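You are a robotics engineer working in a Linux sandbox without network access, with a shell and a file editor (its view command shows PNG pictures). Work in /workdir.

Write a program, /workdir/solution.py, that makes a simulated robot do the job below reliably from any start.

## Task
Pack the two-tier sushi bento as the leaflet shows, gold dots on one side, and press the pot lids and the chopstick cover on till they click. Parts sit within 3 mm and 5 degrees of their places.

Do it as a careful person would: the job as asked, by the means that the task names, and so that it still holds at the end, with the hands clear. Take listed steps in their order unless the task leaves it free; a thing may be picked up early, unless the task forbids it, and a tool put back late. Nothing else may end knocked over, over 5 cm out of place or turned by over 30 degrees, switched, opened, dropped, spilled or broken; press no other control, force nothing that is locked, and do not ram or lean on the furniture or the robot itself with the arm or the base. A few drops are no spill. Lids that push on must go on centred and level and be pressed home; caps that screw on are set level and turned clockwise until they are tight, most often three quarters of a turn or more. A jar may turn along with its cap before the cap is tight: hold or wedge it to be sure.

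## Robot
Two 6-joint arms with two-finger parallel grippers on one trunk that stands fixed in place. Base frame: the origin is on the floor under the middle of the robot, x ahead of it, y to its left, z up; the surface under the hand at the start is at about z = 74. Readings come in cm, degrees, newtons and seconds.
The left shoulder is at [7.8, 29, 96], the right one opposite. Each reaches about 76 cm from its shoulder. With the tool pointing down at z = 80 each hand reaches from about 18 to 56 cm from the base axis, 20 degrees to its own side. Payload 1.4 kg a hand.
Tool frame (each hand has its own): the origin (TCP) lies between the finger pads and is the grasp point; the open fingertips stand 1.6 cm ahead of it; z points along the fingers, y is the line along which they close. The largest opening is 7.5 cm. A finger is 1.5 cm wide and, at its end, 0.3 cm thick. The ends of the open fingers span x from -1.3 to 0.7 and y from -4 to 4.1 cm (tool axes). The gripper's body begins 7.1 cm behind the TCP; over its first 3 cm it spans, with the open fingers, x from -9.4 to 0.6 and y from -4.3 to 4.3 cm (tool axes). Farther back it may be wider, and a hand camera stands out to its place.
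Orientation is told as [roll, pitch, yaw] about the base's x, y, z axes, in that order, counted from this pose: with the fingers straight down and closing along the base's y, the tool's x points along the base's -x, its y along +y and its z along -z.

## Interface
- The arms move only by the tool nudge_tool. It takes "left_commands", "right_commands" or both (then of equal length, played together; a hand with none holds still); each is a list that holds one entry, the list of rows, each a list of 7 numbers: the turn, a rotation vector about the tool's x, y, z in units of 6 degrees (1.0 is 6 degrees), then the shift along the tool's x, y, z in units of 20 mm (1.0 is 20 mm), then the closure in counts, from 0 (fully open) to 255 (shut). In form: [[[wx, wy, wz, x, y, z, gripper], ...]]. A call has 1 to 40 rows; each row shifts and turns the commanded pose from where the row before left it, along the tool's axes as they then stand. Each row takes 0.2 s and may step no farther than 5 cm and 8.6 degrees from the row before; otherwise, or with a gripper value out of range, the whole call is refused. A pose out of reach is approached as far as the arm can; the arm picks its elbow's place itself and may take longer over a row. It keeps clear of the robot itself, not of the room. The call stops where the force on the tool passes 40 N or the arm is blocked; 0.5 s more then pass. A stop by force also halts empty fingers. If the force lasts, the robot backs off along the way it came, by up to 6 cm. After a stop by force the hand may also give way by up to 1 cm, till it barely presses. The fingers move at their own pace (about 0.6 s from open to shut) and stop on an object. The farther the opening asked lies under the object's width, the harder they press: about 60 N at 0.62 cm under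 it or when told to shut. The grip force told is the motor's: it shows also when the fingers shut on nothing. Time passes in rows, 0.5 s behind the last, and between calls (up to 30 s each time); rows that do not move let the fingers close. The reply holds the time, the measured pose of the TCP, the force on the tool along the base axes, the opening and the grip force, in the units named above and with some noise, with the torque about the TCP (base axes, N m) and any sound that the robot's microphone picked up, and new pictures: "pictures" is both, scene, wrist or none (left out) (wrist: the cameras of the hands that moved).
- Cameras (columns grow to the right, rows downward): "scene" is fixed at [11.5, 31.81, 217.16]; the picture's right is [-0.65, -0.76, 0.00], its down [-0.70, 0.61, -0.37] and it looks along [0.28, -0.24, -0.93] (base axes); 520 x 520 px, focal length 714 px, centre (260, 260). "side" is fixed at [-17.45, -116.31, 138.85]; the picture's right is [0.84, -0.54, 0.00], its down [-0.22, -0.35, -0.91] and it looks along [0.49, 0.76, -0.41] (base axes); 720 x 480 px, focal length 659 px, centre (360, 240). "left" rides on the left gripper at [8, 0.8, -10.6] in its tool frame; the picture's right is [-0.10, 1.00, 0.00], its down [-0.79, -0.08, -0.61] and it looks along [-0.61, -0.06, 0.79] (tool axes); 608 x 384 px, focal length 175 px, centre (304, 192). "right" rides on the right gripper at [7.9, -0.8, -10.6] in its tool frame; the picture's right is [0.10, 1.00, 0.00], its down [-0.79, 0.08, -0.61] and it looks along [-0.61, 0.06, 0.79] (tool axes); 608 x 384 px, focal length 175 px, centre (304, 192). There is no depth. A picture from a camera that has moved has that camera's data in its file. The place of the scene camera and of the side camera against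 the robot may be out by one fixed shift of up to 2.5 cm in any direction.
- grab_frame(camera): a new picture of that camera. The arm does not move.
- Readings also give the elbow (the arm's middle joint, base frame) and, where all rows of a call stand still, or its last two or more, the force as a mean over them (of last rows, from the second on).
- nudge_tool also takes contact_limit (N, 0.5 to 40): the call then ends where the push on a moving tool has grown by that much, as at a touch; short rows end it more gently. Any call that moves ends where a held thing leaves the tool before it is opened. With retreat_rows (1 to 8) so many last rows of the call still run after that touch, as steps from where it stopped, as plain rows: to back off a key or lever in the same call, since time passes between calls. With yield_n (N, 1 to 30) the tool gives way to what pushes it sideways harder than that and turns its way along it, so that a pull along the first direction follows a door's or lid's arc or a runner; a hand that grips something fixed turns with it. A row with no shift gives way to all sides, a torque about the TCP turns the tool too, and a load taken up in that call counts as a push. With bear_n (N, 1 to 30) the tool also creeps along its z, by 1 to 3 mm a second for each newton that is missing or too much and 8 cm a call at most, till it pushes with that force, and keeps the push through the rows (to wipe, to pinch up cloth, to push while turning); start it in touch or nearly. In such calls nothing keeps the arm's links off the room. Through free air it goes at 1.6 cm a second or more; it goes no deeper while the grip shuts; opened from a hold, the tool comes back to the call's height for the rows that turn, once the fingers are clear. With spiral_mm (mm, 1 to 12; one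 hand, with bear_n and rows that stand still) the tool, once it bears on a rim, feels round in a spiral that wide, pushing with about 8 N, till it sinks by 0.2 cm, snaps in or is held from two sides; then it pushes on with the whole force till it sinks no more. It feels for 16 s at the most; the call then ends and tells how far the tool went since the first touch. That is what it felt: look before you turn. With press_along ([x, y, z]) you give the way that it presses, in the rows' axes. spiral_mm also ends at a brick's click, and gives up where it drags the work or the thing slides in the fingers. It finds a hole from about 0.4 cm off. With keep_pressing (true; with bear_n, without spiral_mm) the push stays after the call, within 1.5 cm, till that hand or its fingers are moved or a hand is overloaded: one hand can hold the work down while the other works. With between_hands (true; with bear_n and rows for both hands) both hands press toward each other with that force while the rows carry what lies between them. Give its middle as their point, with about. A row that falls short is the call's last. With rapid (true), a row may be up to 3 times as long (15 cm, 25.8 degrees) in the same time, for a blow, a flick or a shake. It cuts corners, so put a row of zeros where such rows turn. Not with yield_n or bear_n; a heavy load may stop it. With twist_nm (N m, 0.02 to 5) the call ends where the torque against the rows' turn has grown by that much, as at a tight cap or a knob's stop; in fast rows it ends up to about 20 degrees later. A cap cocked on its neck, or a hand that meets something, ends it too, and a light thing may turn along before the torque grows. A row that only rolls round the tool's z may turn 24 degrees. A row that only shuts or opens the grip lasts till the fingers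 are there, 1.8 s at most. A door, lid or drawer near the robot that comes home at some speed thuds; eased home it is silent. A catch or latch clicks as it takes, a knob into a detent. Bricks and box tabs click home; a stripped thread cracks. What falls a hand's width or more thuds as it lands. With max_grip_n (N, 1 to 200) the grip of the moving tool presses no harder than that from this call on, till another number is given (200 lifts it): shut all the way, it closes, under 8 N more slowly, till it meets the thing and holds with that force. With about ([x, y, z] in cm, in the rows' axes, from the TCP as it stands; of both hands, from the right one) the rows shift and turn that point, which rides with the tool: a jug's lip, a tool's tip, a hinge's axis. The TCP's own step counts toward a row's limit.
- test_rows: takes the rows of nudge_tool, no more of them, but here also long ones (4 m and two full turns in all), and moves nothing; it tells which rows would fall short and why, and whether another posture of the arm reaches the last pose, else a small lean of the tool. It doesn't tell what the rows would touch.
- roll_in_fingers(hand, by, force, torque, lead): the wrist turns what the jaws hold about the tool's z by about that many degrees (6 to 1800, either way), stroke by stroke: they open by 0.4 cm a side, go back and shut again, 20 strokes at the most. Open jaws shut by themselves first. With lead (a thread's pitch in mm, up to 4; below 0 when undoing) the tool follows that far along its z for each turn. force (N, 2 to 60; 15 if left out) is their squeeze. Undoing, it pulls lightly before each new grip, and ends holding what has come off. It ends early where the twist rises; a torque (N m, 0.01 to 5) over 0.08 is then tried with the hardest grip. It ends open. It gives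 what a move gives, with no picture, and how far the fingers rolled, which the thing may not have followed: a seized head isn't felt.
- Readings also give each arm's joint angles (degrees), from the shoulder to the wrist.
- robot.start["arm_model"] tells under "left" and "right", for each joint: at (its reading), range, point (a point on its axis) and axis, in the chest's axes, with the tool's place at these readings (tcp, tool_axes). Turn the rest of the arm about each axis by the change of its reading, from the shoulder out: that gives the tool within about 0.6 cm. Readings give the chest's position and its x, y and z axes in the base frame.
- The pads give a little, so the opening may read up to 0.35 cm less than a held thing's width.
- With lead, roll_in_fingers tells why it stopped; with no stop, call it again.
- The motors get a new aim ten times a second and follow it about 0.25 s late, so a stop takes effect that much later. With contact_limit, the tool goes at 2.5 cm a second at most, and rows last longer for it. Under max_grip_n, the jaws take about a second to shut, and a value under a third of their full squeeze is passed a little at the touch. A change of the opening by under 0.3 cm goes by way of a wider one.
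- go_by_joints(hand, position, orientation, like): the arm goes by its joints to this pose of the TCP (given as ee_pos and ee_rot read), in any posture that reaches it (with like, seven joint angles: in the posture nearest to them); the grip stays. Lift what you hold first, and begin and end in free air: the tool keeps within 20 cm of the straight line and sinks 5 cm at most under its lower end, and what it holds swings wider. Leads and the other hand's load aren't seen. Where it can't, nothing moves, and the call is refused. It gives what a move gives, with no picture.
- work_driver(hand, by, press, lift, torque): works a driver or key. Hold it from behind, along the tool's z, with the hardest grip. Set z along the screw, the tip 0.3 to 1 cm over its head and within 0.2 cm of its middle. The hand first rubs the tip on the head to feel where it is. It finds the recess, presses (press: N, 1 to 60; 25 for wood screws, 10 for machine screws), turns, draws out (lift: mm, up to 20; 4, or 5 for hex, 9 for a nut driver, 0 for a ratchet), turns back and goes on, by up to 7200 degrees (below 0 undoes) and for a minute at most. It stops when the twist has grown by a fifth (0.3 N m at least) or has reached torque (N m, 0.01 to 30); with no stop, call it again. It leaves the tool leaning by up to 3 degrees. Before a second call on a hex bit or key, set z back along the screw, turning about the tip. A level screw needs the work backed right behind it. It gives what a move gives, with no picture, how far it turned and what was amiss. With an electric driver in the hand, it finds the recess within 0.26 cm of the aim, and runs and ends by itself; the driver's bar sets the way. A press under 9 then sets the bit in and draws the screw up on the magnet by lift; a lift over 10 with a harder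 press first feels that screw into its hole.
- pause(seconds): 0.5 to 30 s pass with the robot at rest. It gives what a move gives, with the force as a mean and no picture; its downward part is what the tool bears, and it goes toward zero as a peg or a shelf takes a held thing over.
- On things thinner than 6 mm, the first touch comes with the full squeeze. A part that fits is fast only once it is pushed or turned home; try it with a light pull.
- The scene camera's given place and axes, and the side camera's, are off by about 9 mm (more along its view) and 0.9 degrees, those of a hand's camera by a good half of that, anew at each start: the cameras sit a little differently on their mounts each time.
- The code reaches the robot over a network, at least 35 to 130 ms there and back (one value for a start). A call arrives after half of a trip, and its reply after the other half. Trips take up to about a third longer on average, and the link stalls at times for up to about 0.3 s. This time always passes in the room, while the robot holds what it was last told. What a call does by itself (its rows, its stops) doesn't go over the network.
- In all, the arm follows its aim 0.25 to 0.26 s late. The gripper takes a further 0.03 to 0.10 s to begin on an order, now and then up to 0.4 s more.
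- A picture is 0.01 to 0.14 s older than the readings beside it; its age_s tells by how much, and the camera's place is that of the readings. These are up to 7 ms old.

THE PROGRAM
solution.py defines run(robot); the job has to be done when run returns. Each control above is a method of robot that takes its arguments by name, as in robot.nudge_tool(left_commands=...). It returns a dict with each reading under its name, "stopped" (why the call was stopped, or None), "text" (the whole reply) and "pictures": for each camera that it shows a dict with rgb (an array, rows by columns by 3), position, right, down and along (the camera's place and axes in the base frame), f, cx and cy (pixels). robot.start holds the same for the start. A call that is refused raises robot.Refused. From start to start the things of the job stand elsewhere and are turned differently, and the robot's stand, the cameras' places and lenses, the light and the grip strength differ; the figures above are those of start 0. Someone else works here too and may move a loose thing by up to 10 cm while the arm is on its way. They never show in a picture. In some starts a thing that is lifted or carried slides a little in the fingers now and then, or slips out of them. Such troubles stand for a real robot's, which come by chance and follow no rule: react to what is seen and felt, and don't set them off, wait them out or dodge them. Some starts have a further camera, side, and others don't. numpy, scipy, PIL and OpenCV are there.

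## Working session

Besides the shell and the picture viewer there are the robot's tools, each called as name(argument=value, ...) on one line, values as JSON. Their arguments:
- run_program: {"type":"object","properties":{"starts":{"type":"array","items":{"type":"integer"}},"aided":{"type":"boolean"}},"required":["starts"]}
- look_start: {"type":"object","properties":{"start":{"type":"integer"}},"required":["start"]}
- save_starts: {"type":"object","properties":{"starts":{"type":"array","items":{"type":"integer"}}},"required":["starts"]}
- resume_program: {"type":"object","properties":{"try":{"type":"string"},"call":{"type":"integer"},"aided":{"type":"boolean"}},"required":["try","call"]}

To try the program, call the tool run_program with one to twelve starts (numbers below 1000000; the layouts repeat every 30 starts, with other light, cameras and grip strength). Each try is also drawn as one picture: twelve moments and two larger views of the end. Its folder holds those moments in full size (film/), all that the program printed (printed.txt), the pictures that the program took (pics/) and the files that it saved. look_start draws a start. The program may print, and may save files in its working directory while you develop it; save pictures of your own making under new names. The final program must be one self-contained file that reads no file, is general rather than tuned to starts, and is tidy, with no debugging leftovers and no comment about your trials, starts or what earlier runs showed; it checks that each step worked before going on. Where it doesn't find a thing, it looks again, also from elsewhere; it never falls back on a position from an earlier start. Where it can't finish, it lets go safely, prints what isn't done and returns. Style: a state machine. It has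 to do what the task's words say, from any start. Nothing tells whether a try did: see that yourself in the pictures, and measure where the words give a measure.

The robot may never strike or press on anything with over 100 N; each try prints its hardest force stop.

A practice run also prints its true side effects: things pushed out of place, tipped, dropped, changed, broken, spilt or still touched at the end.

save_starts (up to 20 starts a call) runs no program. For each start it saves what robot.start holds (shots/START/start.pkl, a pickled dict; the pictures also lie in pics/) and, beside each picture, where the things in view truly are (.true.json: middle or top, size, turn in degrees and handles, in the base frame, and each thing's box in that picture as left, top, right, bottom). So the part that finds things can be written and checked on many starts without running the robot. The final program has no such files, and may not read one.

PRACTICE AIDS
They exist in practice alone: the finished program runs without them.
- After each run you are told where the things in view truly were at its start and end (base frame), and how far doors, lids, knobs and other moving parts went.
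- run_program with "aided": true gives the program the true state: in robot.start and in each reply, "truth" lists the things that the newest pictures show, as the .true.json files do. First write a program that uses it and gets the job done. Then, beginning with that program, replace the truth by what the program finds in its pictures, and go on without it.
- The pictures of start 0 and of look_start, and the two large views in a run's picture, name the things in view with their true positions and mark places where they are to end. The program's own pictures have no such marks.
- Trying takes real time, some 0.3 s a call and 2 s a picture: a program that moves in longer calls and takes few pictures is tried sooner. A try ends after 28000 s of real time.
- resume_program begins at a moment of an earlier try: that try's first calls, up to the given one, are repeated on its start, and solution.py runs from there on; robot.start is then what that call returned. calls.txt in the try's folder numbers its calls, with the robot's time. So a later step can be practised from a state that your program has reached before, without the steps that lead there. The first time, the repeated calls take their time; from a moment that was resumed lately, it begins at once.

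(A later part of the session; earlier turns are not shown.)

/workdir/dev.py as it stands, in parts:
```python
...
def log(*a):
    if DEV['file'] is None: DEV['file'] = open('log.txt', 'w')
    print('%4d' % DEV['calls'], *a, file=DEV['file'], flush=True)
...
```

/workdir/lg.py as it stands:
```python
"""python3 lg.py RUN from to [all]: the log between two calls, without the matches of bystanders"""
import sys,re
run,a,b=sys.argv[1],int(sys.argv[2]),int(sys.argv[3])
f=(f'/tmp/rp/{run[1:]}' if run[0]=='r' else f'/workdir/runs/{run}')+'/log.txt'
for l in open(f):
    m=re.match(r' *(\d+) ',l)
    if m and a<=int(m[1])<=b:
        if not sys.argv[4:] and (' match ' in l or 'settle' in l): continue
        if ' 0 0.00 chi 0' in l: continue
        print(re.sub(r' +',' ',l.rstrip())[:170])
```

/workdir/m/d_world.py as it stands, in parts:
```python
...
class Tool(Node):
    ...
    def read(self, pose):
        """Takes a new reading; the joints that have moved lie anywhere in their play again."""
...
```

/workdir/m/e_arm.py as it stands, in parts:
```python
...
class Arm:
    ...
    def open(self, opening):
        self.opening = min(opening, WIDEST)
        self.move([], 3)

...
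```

View /workdir/v/a.png

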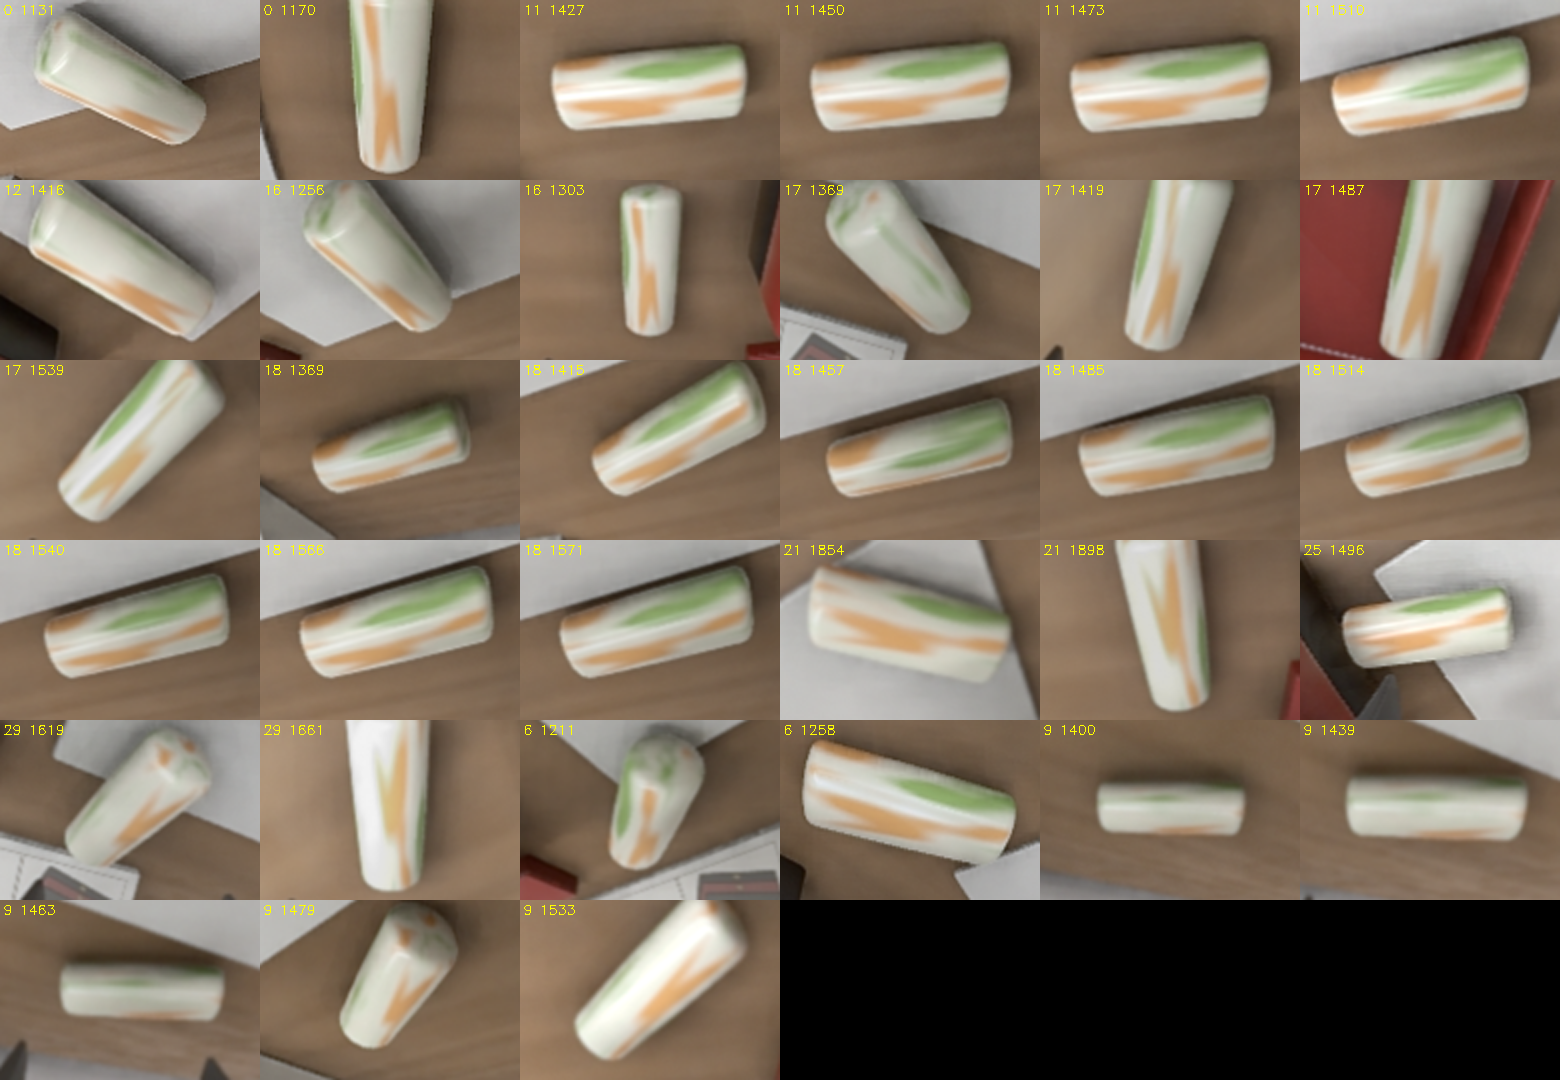

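```bash
cd /workdir && python lg.py 029_start11 1427 1512 | cut -c1-170 | grep -v "snap\|settle" | head -70; python lg.py 029_start9 1400 1480 | cut -c1-170 | grep -v "snap\|settle" | head -70
```

```text
1427 TRUTH rice paper roll [0.41 0.29 0.03] yaw -0.1 lean 1.9/0
1427 STATE PLAN 20 rice paper roll real 1917
1427 route 0.3 0 0
1428 swing left 34 [-85.81 -19.83 105.52 84.11 0.36 0.9 ] lead [0.2 0.2 0.28]
1429 STATE DRAW_NEARER 20 rice paper roll real 1931
1429 drag 5 [-12.65 51.9 68.93 22.11 2.63 -53.12] [ 0.65 -0.09 4.59] [-3.94 0.56 0. ]
1430 route 0.3 0 0
1431 swing left 33 [-12.62 47.73 68.84 26.36 2.46 -53. ] lead [ 0.31 -0.01 -0.12]
1432 TRUTH rice paper roll [0.41 0.28 0.03] yaw 0.6 lean 1.3/0
1433 descend 2.74 aside 0.07 held 0.06 -0.10 [-0.1, 0.2, 0.6]
1434 descend 2.40 aside 0.18 held 0.11 -0.01 [-0.9, -0.4, 0.2]
1435 descend 2.05 aside 0.18 held 0.29 0.03 [-1.4, 0.7, 0.5]
1436 descend 1.48 aside 0.14 held 0.12 -0.17 [0.5, 0.1, -0.7]
1437 TRUTH rice paper roll [0.39 0.28 0.03] yaw 1.0 lean 1.3/0
1438 descend 1.31 aside 0.04 held 0.06 0.17 [0.6, -0.3, 0.0]
1439 descend 0.83 aside 0.04 held 0.09 0.11 [-0.1, 0.4, 0.5]
1440 descend 0.31 aside 0.08 held 0.08 -0.11 [-0.6, 0.1, 0.1]
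1441 descend -0.04 aside 0.06 held 0.05 0.07 [0.1, -0.3, 0.7]
1442 descend -0.44 aside 0.10 held 0.06 0.11 [0.2, 0.3, 0.0]
1443 descend -0.71 aside 0.04 held 0.16 0.26 [-0.1, 1.0, 0.5]
1444 descend -0.85 aside 0.13 held 0.36 0.48 [-0.3, -0.5, -0.2]
1445 descend -0.89 aside 0.21 held 0.55 0.58 [-1.0, 0.1, 0.7]
1445 TROUBLE the fingers do not come down on the rice paper roll
1445 STATE RECOVER 20 rice paper roll real 1955
1446 route 0.3 0 0
1447 swing left 33 [-84.63 -19.92 105.03 84.49 0.27 -0.17] lead [-0.23 0.19 0.04]
1448 STATE CHOOSE 20 rice paper roll real 1962
1448 STATE LOCATE 20 rice paper roll real 1962
1448 route 0.3 0 0
1449 swing left 34 [-8.45 60.76 34.06 59.75 0.12 3.2 ] lead [0.13 0.27 0.08]
1450 TRUTH rice paper roll [0.48 0.29 0.02] yaw 0.2 lean 1.3/0
1450 STATE PLAN 20 rice paper roll real 1967
1450 route 0.3 0 0
1451 swing left 34 [-84.89 -19.76 105.29 83.97 0.15 0.29] lead [-0.09 0.33 0.2 ]
1452 STATE DRAW_NEARER 20 rice paper roll real 1985
1452 drag 5 [-3.7 52. 68.99 22.03 -2.55 59.64] [ 0.65 -0.09 4.59] [-3.94 0.56 0. ]
1453 route 0.3 0 0
1454 swing left 34 [-3.73 48.09 69.02 25.84 -2.38 59.49] lead [ 0.28 -0.02 0.12]
1455 TRUTH rice paper roll [0.46 0.31 0.02] yaw 0.0 lean 1.2/0
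1457 descend 2.79 aside 0.16 held 0.25 0.23 [1.1, 0.3, 0.0]
1458 descend 2.35 aside 0.02 held 0.24 0.19 [0.8, 0.3, 1.1]
1459 descend 1.94 aside 0.11 held 0.09 0.01 [-0.2, 0.0, 0.7]
1460 descend 1.26 aside 0.11 held 0.03 -0.14 [-1.2, 0.0, -0.1]
1461 TRUTH rice paper roll [0.44 0.31 0.02] yaw -0.0 lean 1.2/0
1462 descend 1.10 aside 0.08 held 0.13 0.19 [0.0, 0.5, 0.4]
1463 descend 0.48 aside 0.15 held 0.03 0.00 [-0.6, -0.3, -0.2]
1464 descend -0.07 aside 0.04 held 0.05 -0.13 [-0.9, -0.5, -0.2]
1465 descend -0.26 aside 0.14 held 0.11 0.22 [-1.6, 0.2, -0.3]
1466 descend -0.67 aside 0.03 held 0.13 0.24 [0.1, -0.1, -0.6]
1467 descend -0.74 aside 0.13 held 0.11 0.23 [-0.6, -0.1, 0.4]
1468 descend -0.86 aside 0.22 held 0.17 0.32 [-1.2, -0.1, -0.3]
1468 TROUBLE the fingers do not come down on the rice paper roll
1468 STATE RECOVER 20 rice paper roll real 2006
1469 route 0.3 0 2
1470 swing left 34 [-84.75 -19.95 105.58 83.97 -0.07 0.14] lead [-0.07 0.21 0.27]
1471 STATE CHOOSE 20 rice paper roll real 2012
1471 STATE LOCATE 20 rice paper roll real 2012
1471 route 0.3 0 0
1472 swing left 34 [-8.42 60.98 33.35 60.23 0.13 3. ] lead [ 0.01 0.28 -0.06]
1473 TRUTH rice paper roll [0.43 0.32 0.02] yaw 0.0 lean 1.3/0
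1473 STATE PLAN 20 rice paper roll real 2018
1473 route 0.3 0 0
1474 swing left 34 [-84.95 -20.05 105.39 84.16 0.15 0.25] lead [-0.06 0.2 0.16]
1475 STATE DRAW_NEARER 20 rice paper roll real 2034
1475 drag 5 [-10.72 50.96 70.79 17.16 1.71 -24.74] [ 0.57 -0.08 4.53] [-3.94 0.56 0. ]
1476 route 0.3 0 0
1477 swing left 33 [-10.72 47.27 69.93 21.41 1.54 -24.49] lead [ 0.01 0.1 -0.09]
1478 TRUTH rice paper roll [0.41 0.33 0.02] yaw 0.1 lean 1.5/0
1480 descend 2.74 aside 0.07 held 0.12 -0.10 [-1.4, -0.2, 0.7]
1481 descend 2.40 aside 0.06 held 0.15 -0.04 [1.3, -0.2, 0.4]
1400 TRUTH rice paper roll [ 0.38 0.42 -0.07] yaw 0.8 lean 3.0/0
1400 STATE PLAN 20 rice paper roll real 1907
1400 route 0.3 0 7
1402 swing right 46 [-84.46 -19.66 104.8 84.66 -0.18 -1.02] lead [-0.22 0.22 0.01]
1402 route 0.3 0 0
1403 swing left 23 [-84.6 -20.22 104.09 85.74 -0.62 -0.1 ] lead [ 0.04 0.03 -0.46]
1404 STATE DRAW_NEARER 20 rice paper roll real 1925
1404 drag 6 [ 22.78 97.41 14.41 -3.74 -16.01 -96.74] [ 0.06 -0.26 3.69] [-4.99 0.11 0. ]
1405 route 0.3 0 0
1406 swing left 23 [ 0.74 -24.72 64.76 80.66 -0.3 -0.18] lead [ 0.07 -0.26 0.18]
1406 route 0.0 30 18
1408 swing right 50 [ 22.17 91.02 20.57 -2.86 -15.87 -96.77] lead [-0.44 0.63 0.24]
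1409 TRUTH rice paper roll [ 0.41 0.36 -0.11] yaw -0.3 lean 3.0/0
1412 descend 1.67 aside 0.05 held 0.07 0.18 [0.5, -0.8, 1.2]
1413 descend 1.32 aside 0.08 held 0.13 0.10 [-1.8, -1.2, 1.1]
1414 TRUTH rice paper roll [ 0.43 0.35 -0.13] yaw -0.7 lean 2.7/0
1415 descend 1.12 aside 0.04 held 0.09 0.06 [-0.5, 0.3, 0.0]
1416 descend 0.91 aside 0.06 held 0.11 0.22 [1.5, 1.3, -1.4]
1417 descend 0.30 aside 0.12 held 0.03 0.02 [0.3, -0.2, -0.1]
1418 descend 0.26 aside 0.13 held 0.15 0.36 [0.3, 0.2, 0.5]
1419 descend -0.07 aside 0.09 held 0.19 0.35 [0.0, 0.4, 0.7]
1420 descend -0.25 aside 0.03 held 0.20 0.57 [0.1, 0.5, 0.8]
1421 descend -0.31 aside 0.14 held 0.36 0.90 [0.7, 0.1, 0.3]
1422 descend -0.32 aside 0.05 held 0.41 1.45 [-1.1, -0.2, 1.6]
1425 TRUTH rice paper roll [ 1.29 0.67 -0.1 ] yaw -0.1 lean 2.9/8
1425 dragged [0.12 0.12 0.51] [ 0. -0.17 0.02] [-4.0, -2.3, 5.4]
1427 TRUTH rice paper roll [ 1.16 0.19 -0.11] yaw 1.0 lean 2.6/1
1427 dragged [ 0.34 -0.15 0.02] [ 0.58 -0.04 -0.01] [0.9, 0.7, 2.5]
1429 TRUTH rice paper roll [ 1.45 0.02 -0.13] yaw 2.5 lean 2.6/0
1429 dragged [ 0.42 -0.46 0.01] [ 0.29 0.06 -0.01] [2.3, 0.2, 3.1]
1431 TRUTH rice paper roll [ 1.6 0.01 -0.14] yaw 2.5 lean 2.6/0
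1431 dragged [ 0.4 -0.47 0.04] [ 0.25 0.03 -0.01] [1.4, 0.1, 2.9]
1433 TRUTH rice paper roll [ 1.59 0.01 -0.16] yaw 1.7 lean 2.5/0
1433 dragged [ 0.35 -0.47 0.03] [ 0.13 0.04 -0.02] [1.3, -0.8, 2.7]
1435 rise [-0.1 -0.07 0.32]
1436 rise [ 0.09 -0.01 2.63]
1437 route 0.3 0 4
1438 swing right 24 [22.62 72.01 21.62 42.36 -1.12 -2.82] lead [-0.33 0.66 0.36]
1439 TRUTH rice paper roll [ 1.57 0.2 -0.18] yaw 0.8 lean 2.2/0
1439 STATE PLAN 20 rice paper roll real 1992
1439 route 0.3 0 7
1441 swing right 48 [-84.49 -19.69 104.61 84.78 -0.44 -0.8 ] lead [-0.12 0.25 -0.08]
1441 route 0.3 0 0
1442 swing left 23 [-84.47 -19.93 104.06 85.27 -0.61 -0.03] lead [-0.02 0.25 -0.39]
1443 move rice paper roll right 15.6 None [ -1.36 2. 2.52 41.14 -41.14 -82.51]
1443 STATE APPROACH 20 rice paper roll real 2009
1443 route 0.3 0 0
1444 swing left 23 [ 0.42 -24.5 64.59 81.01 -0.06 0.14] lead [ 0.07 -0.16 0.28]
1444 route 0.3 0 14
1446 swing right 50 [ 18.07 77.85 25.62 29.21 10.08 -83.93] lead [-0.18 0.74 0.78]
1447 TRUTH rice paper roll [ 1.45 0.06 -0.2 ] yaw 0.3 lean 2.2/0
1450 descend 5.00 aside 0.10 held 0.37 1.21 [-3.9, -0.9, 1.6]
1451 descend 4.12 aside 0.07 held 0.32 0.98 [-1.0, -0.4, 1.1]
1452 descend 3.51 aside 0.04 held 0.36 0.99 [-1.9, -1.6, -0.4]
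1453 descend 3.63 aside 0.23 held 0.60 1.71 [-0.4, -1.1, 0.3]
1454 TROUBLE the fingers met something on their way to the rice paper roll
1454 STATE RECOVER 20 rice paper roll real 2029
1455 route 0.3 0 14
1457 swing right 51 [-84.46 -19.5 104.72 84.38 0.11 -1.02] lead [-0.32 0.37 0.02]
1457 route 0.3 0 0
1458 swing left 23 [-84.75 -20.1 104.15 85.25 -0.45 0.25] lead [ 0.05 0.22 -0.4 ]
1459 STATE CHOOSE 20 rice paper roll real 2038
1459 STATE LOCATE 20 rice paper roll real 2038
1459 route 0.3 0 0
1460 swing left 23 [ -0.07 -24.36 64.57 81.09 0.46 0.4 ] lead [ 0.03 -0.07 0.35]
1460 route 0.3 0 7
1462 swing right 48 [22.54 68.55 26.59 39.03 -0.46 -2.39] lead [-0.68 0.62 -0.95]
1463 TRUTH rice paper roll [4.27 1.79 0.51] yaw -15.8 lean 10.4/0
1463 STATE PLAN 20 rice paper roll real 2048
1463 route 0.3 0 10
```

```bash
cd /workdir && python - <<'E'
import glob,re,numpy as np
for d in sorted(glob.glob('runs/028_*')+glob.glob('runs/027_*')):
    L=open(d+'/log.txt').read().split('\n'); out=[]; first=True; rel=None; tries=0
    for l in L:
        if 'STATE SET_DOWN' in l and 'divider' in l: first=True; act=True; tries=0
        elif 'STATE' in l: 
            if 'act' in dir() and act: out.append('tries %d |'%tries)
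            act=False
        if act:
            if 'TRUTH divider' in l and 'rel' in l: rel=l.split('rel')[1]
            if 'align 4.30' in l: last=rel
            if 'seated?' in l:
                tries+=1
                if first: out.append(re.sub(r'\s+',' ',last)); first=False
    print(d[5:],*out)
E
```

```text
027_start1
027_start13
027_start15
027_start21
027_start9
028_start0  [ 0.33 -0.06 -0.11] tries 4 |  [ 0.05 0.01 -0.13] tries 2 |  [ 0.38 0.08 -0.06] tries 7 |  [ 0.44 0.06 -0.09] tries 7 |  [ 0.32 0.05 -0.09] tries 7 |
028_start1  [-0.16 0. -0.64] tries 6 |  [ 0.3 0.03 -0.3 ] tries 8 |  [ 0.34 0.13 -0.24] tries 6 |  [ 0.24 0.19 -0.16] tries 4 |
028_start11  [ 0.12 0.1 -0.14] tries 2 |  [-0.03 -0.19 0.05] tries 2 |
028_start13  [ 0.16 0.04 -0.28] tries 4 |  [ 0.17 0.06 -0.24] tries 3 |  [ 0.2 0.06 -0.14] tries 3 |
028_start15  [ 0.17 0.05 -0.16] tries 5 |  [ 0.05 0.04 -0.17] tries 3 |  [ 0.07 0.07 -0.21] tries 2 |
028_start16  [ 0.03 -0.07 0.06] tries 3 |  [-0.78 0.03 -0.3 ] tries 7 |  [-0.73 0. -0.42] tries 7 |  [-0.77 0.07 -0.54] tries 7 |  [-0.69 0.01 -0.62] tries 7 |  [-0.76 0. -0.63] tries 7 |
028_start17  [-0.08 -0.01 -0.03] tries 2 |  [ 0.05 0.12 -0.15] tries 2 |  [-0.03 0.06 0.43] tries 7 |  [-0.11 -0.03 0.49] tries 2 |
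028_start18  [ 0.86 0.13 -0.52] tries 6 |  [ 0.23 0.02 -0.15] tries 4 |  [ 0.23 0.02 -0.11] tries 6 |  [ 0.19 0.05 -0.17] tries 4 |
028_start2  [ 0.14 0.03 -0.08] tries 4 |  [ 0.14 0.04 -0.09] tries 3 |  [ 0.13 0.13 -0.34] tries 3 |
028_start4  [ 0.23 -0.01 -0.11] tries 2 |  [ 0.22 0.14 -0.13] tries 4 |  [ 0.34 -0.05 -0.2 ] tries 7 |  [ 0.3 -0.03 -0.12] tries 4 |
028_start6  [ 0.27 0.08 -0.31] tries 4 |  [ 0.17 0.05 -0.12] tries 2 |  [ 0.2 -0.03 -0.42] tries 4 |
028_start9  [0.04 0.04 0.11] tries 2 |  [-0. -0.01 0. ] tries 2 |  [ 0. 0.01 -0.03] tries 2 |
```

```bash
cd /workdir && python lg.py 028_start18 45 150 | grep -v "settle\|snap\|black tier" | cut -c1-150 | sed -n 1,95p
```

```text
 45 swing right 37 [18.23 67.58 14.68 85.73 0.2 -1.89] lead [ 0.01 -0.15 -0.36]
 46 STATE CHOOSE 20 None real 130
 46 STATE LOCATE 20 divider real 130
 46 route 0.3 0 0
 47 swing right 37 [-84.79 -20.04 105.11 84.73 -0.22 -0.11] lead [-0.02 0.07 0.04]
 47 route 0.3 0 0
 48 swing left 22 [-13.18 49.55 53.39 73.53 -1.1 1.58] lead [ 0.04 -0.1 -0.24]
 49 TRUTH divider [-0.14 0.15 0.01] yaw 0.3 lean 5.3/0
 49 STATE PLAN 20 divider real 144
 49 STATE APPROACH 20 divider real 144
 49 route 0.3 0 0
 50 swing left 22 [ 12.2 -34.57 111.26 88.21 -0.18 -0.29] lead [-0.17 -0.05 -0.25]
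 50 route 0.3 0 2
 52 swing right 50 [47.03 73.09 13.77 65.04 19.29 39.3 ] lead [-0.05 -0.21 -0.73]
 53 TRUTH divider [-0.21 0.36 -0. ] yaw 0.4 lean 1.9/0
 60 TRUTH divider [-0.16 0.41 -0. ] yaw 0.3 lean 1.7/0
 65 descend 0.21 aside 0.30 held 0.18 -1.03 [-0.4, 0.8, -0.2]
 66 descend -0.39 aside 0.37 held 0.31 -1.38 [-1.2, -1.0, 0.0]
 66 STATE GRASP 20 divider real 179
 67 TRUTH divider [-0.73 0.86 -0.26] yaw 5.9 lean 8.9/9
 71 width 0.2 0.3 41.5 [-0.05 -0.15 -0.05 0.16 -0.01 -0.19]
 72 rise [-0.09 -0.1 0.38]
 73 rise [-0.03 0.06 2.2 ]
 74 TRUTH divider [-0.14 0.85 -0.27] yaw -0.1 lean 9.1/9
 74 in hand [-0.11 0.12 0.05 -0.08 0.09 0. ]
 74 STATE CARRY 20 divider real 201
 75 route 0.3 0 4
 76 swing right 24 [ 18.39 30.16 90.65 27.65 -9.67 -17.95] lead [-0.01 -0.21 -0.39]
 76 STATE SET_DOWN 20 divider real 212
 77 TRUTH divider [ 0.79 -0.03 -0.51] yaw 0.1 lean 0.3/0 rel [ 0.84 0.12 -0.53]
 77 align 4.30: 0.27 5.92 0.8
 79 descend 5.24 aside 0.16 held 0.06 -0.09 [-1.1, 0.2, 0.8]
 80 descend 4.66 aside 0.02 held 0.07 -0.07 [-0.1, 0.9, 0.6]
 81 descend 4.23 aside 0.10 held 0.10 -0.06 [0.5, -0.2, -0.4]
 89 TRUTH divider [ 0.81 -0. -0.51] yaw 0.2 lean 0.7/0 rel [ 0.86 0.13 -0.52]
 89 align 4.30: 0.04 4.34 0.8
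 90 descend 4.24 aside 0.11 held 0.17 0.17 [2.6, 1.9, -1.3]
 91 descend 3.82 aside 0.09 held 0.08 0.05 [0.1, 0.1, 0.4]
 92 descend 3.45 aside 0.10 held 0.11 -0.08 [-0.1, -0.1, -0.6]
 93 descend 3.41 aside 0.24 held 0.23 0.26 [0.2, -0.3, 0.5]
 94 descend 3.38 aside 0.27 held 0.49 0.53 [-0.1, -0.3, 2.6]
 95 descend 3.36 aside 0.24 held 0.75 0.80 [0.0, -0.2, 3.0]
 97 TRUTH divider [ 0.78 -0.05 -0.42] yaw 0.5 lean 1.0/2 rel [ 0.82 0.07 -0.42]
 97 seated? [0. 0.] [ 0.38 0.13 3.53 0.28 -0.98 0.08] 0
 98 rise [0.04 0.04 0.71]
 99 rise [-0.06 0.08 1.36]
 100 TRUTH divider [ 0.76 -0.06 -0.46] yaw 0.5 lean 0.9/2 rel [ 0.81 0.06 -0.47]
 100 align 4.30: 0.38 4.89 0.9
 104 descend 4.29 aside 0.07 held 0.22 0.10 [0.1, 0.0, -0.3]
 107 TRUTH divider [ 0.74 -0.08 -0.43] yaw 0.6 lean 0.2/0 rel [ 0.79 0.05 -0.44]
 107 align 4.30: 0.02 4.31 0.2
 108 descend 3.95 aside 0.02 held 0.07 -0.12 [-0.6, 0.1, 0.2]
 109 descend 3.71 aside 0.05 held 0.03 0.06 [1.3, -0.1, 0.5]
 110 descend 3.45 aside 0.04 held 0.04 0.11 [-0.1, -0.6, 0.5]
 111 descend 3.40 aside 0.15 held 0.15 0.25 [-0.3, 0.7, 0.6]
 112 descend 3.41 aside 0.24 held 0.39 0.56 [0.6, 0.1, 1.0]
 113 descend 3.36 aside 0.22 held 0.80 0.93 [-1.0, 0.0, 3.4]
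 115 TRUTH divider [ 0.8 -0.01 -0.42] yaw 0.6 lean 1.1/2 rel [ 0.85 0.11 -0.43]
 115 seated? [0. 0.] [ 0.3 0.09 3.53 0.46 -1.04 0.06] 0
 116 rise [-0.23 -0.05 0.55]
 117 rise [ 0.21 -0.04 1.43]
 118 TRUTH divider [ 0.77 -0.02 -0.37] yaw 0.4 lean 1.5/2 rel [ 0.83 0.1 -0.37]
 118 align 4.30: 0.21 4.98 1.5
 119 descend 4.21 aside 0.05 held 0.04 -0.10 [-1.4, 1.0, 0.1]
 120 TRUTH divider [ 0.78 -0.09 -0.48] yaw 0.4 lean 0.2/1 rel [ 0.83 0.04 -0.49]
 120 align 4.30: 0.07 4.27 0.3
 121 descend 4.12 aside 0.01 held 0.05 0.19 [-0.4, -0.3, 0.0]
 122 descend 3.64 aside 0.10 held 0.16 -0.08 [-1.1, 0.8, 0.4]
 123 descend 3.45 aside 0.23 held 0.23 0.12 [1.4, 0.8, 0.7]
 124 descend 3.41 aside 0.18 held 0.37 0.37 [0.9, 0.1, 2.4]
 125 descend 3.40 aside 0.16 held 0.55 0.67 [0.3, 0.3, 2.4]
 126 descend 3.38 aside 0.16 held 0.70 0.93 [-0.8, 0.3, 2.7]
 127 descend 3.37 aside 0.16 held 0.89 1.23 [0.0, -0.4, 4.6]
 129 TRUTH divider [ 0.72 -0.07 -0.48] yaw -0.4 lean 0.5/1 rel [ 0.78 0.04 -0.49]
 129 seated? [0.3 0. ] [ 0.51 0.11 3.47 0.22 -0.42 0.1 ] 0
 130 rise [0.13 0.01 1.02]
 131 TRUTH divider [ 0.76 -0.02 -0.43] yaw -0.3 lean 1.0/2 rel [ 0.82 0.11 -0.44]
 131 align 4.30: 0.99 4.52 1.0
 136 TRUTH divider [ 0.77 0.01 -0.44] yaw 0.3 lean 0.2/1 rel [ 0.84 0.12 -0.45]
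 136 align 4.30: 0.15 4.21 0.2
 138 descend 3.94 aside 0.03 held 0.22 0.11 [0.2, -0.1, 0.4]
 139 descend 3.61 aside 0.08 held 0.08 -0.02 [-0.4, 0.2, -1.1]
 140 descend 3.38 aside 0.06 held 0.05 0.07 [0.3, 0.5, 0.3]
 141 descend 3.38 aside 0.25 held 0.29 0.37 [-0.3, 0.1, 1.3]
 142 descend 3.38 aside 0.31 held 0.60 0.67 [-0.2, 0.3, 3.4]
 143 descend 3.36 aside 0.31 held 0.92 0.95 [-2.0, 0.1, 4.3]
 145 TRUTH divider [ 0.75 -0.02 -0.42] yaw -0.4 lean 0.8/1 rel [ 0.81 0.07 -0.42]
 145 seated? [-0.3 0. ] [ 0.05 0.22 3.53 -0.08 -0.84 0.09] 0
 146 rise [-0.11 -0.03 0.59]
 147 rise [0.1 0.03 1.39]
 148 TRUTH divider [ 0.73 0.01 -0.43] yaw -0.3 lean 0.9/1 rel [ 0.79 0.11 -0.44]
 148 align 4.30: 0.52 4.92 1.0
```

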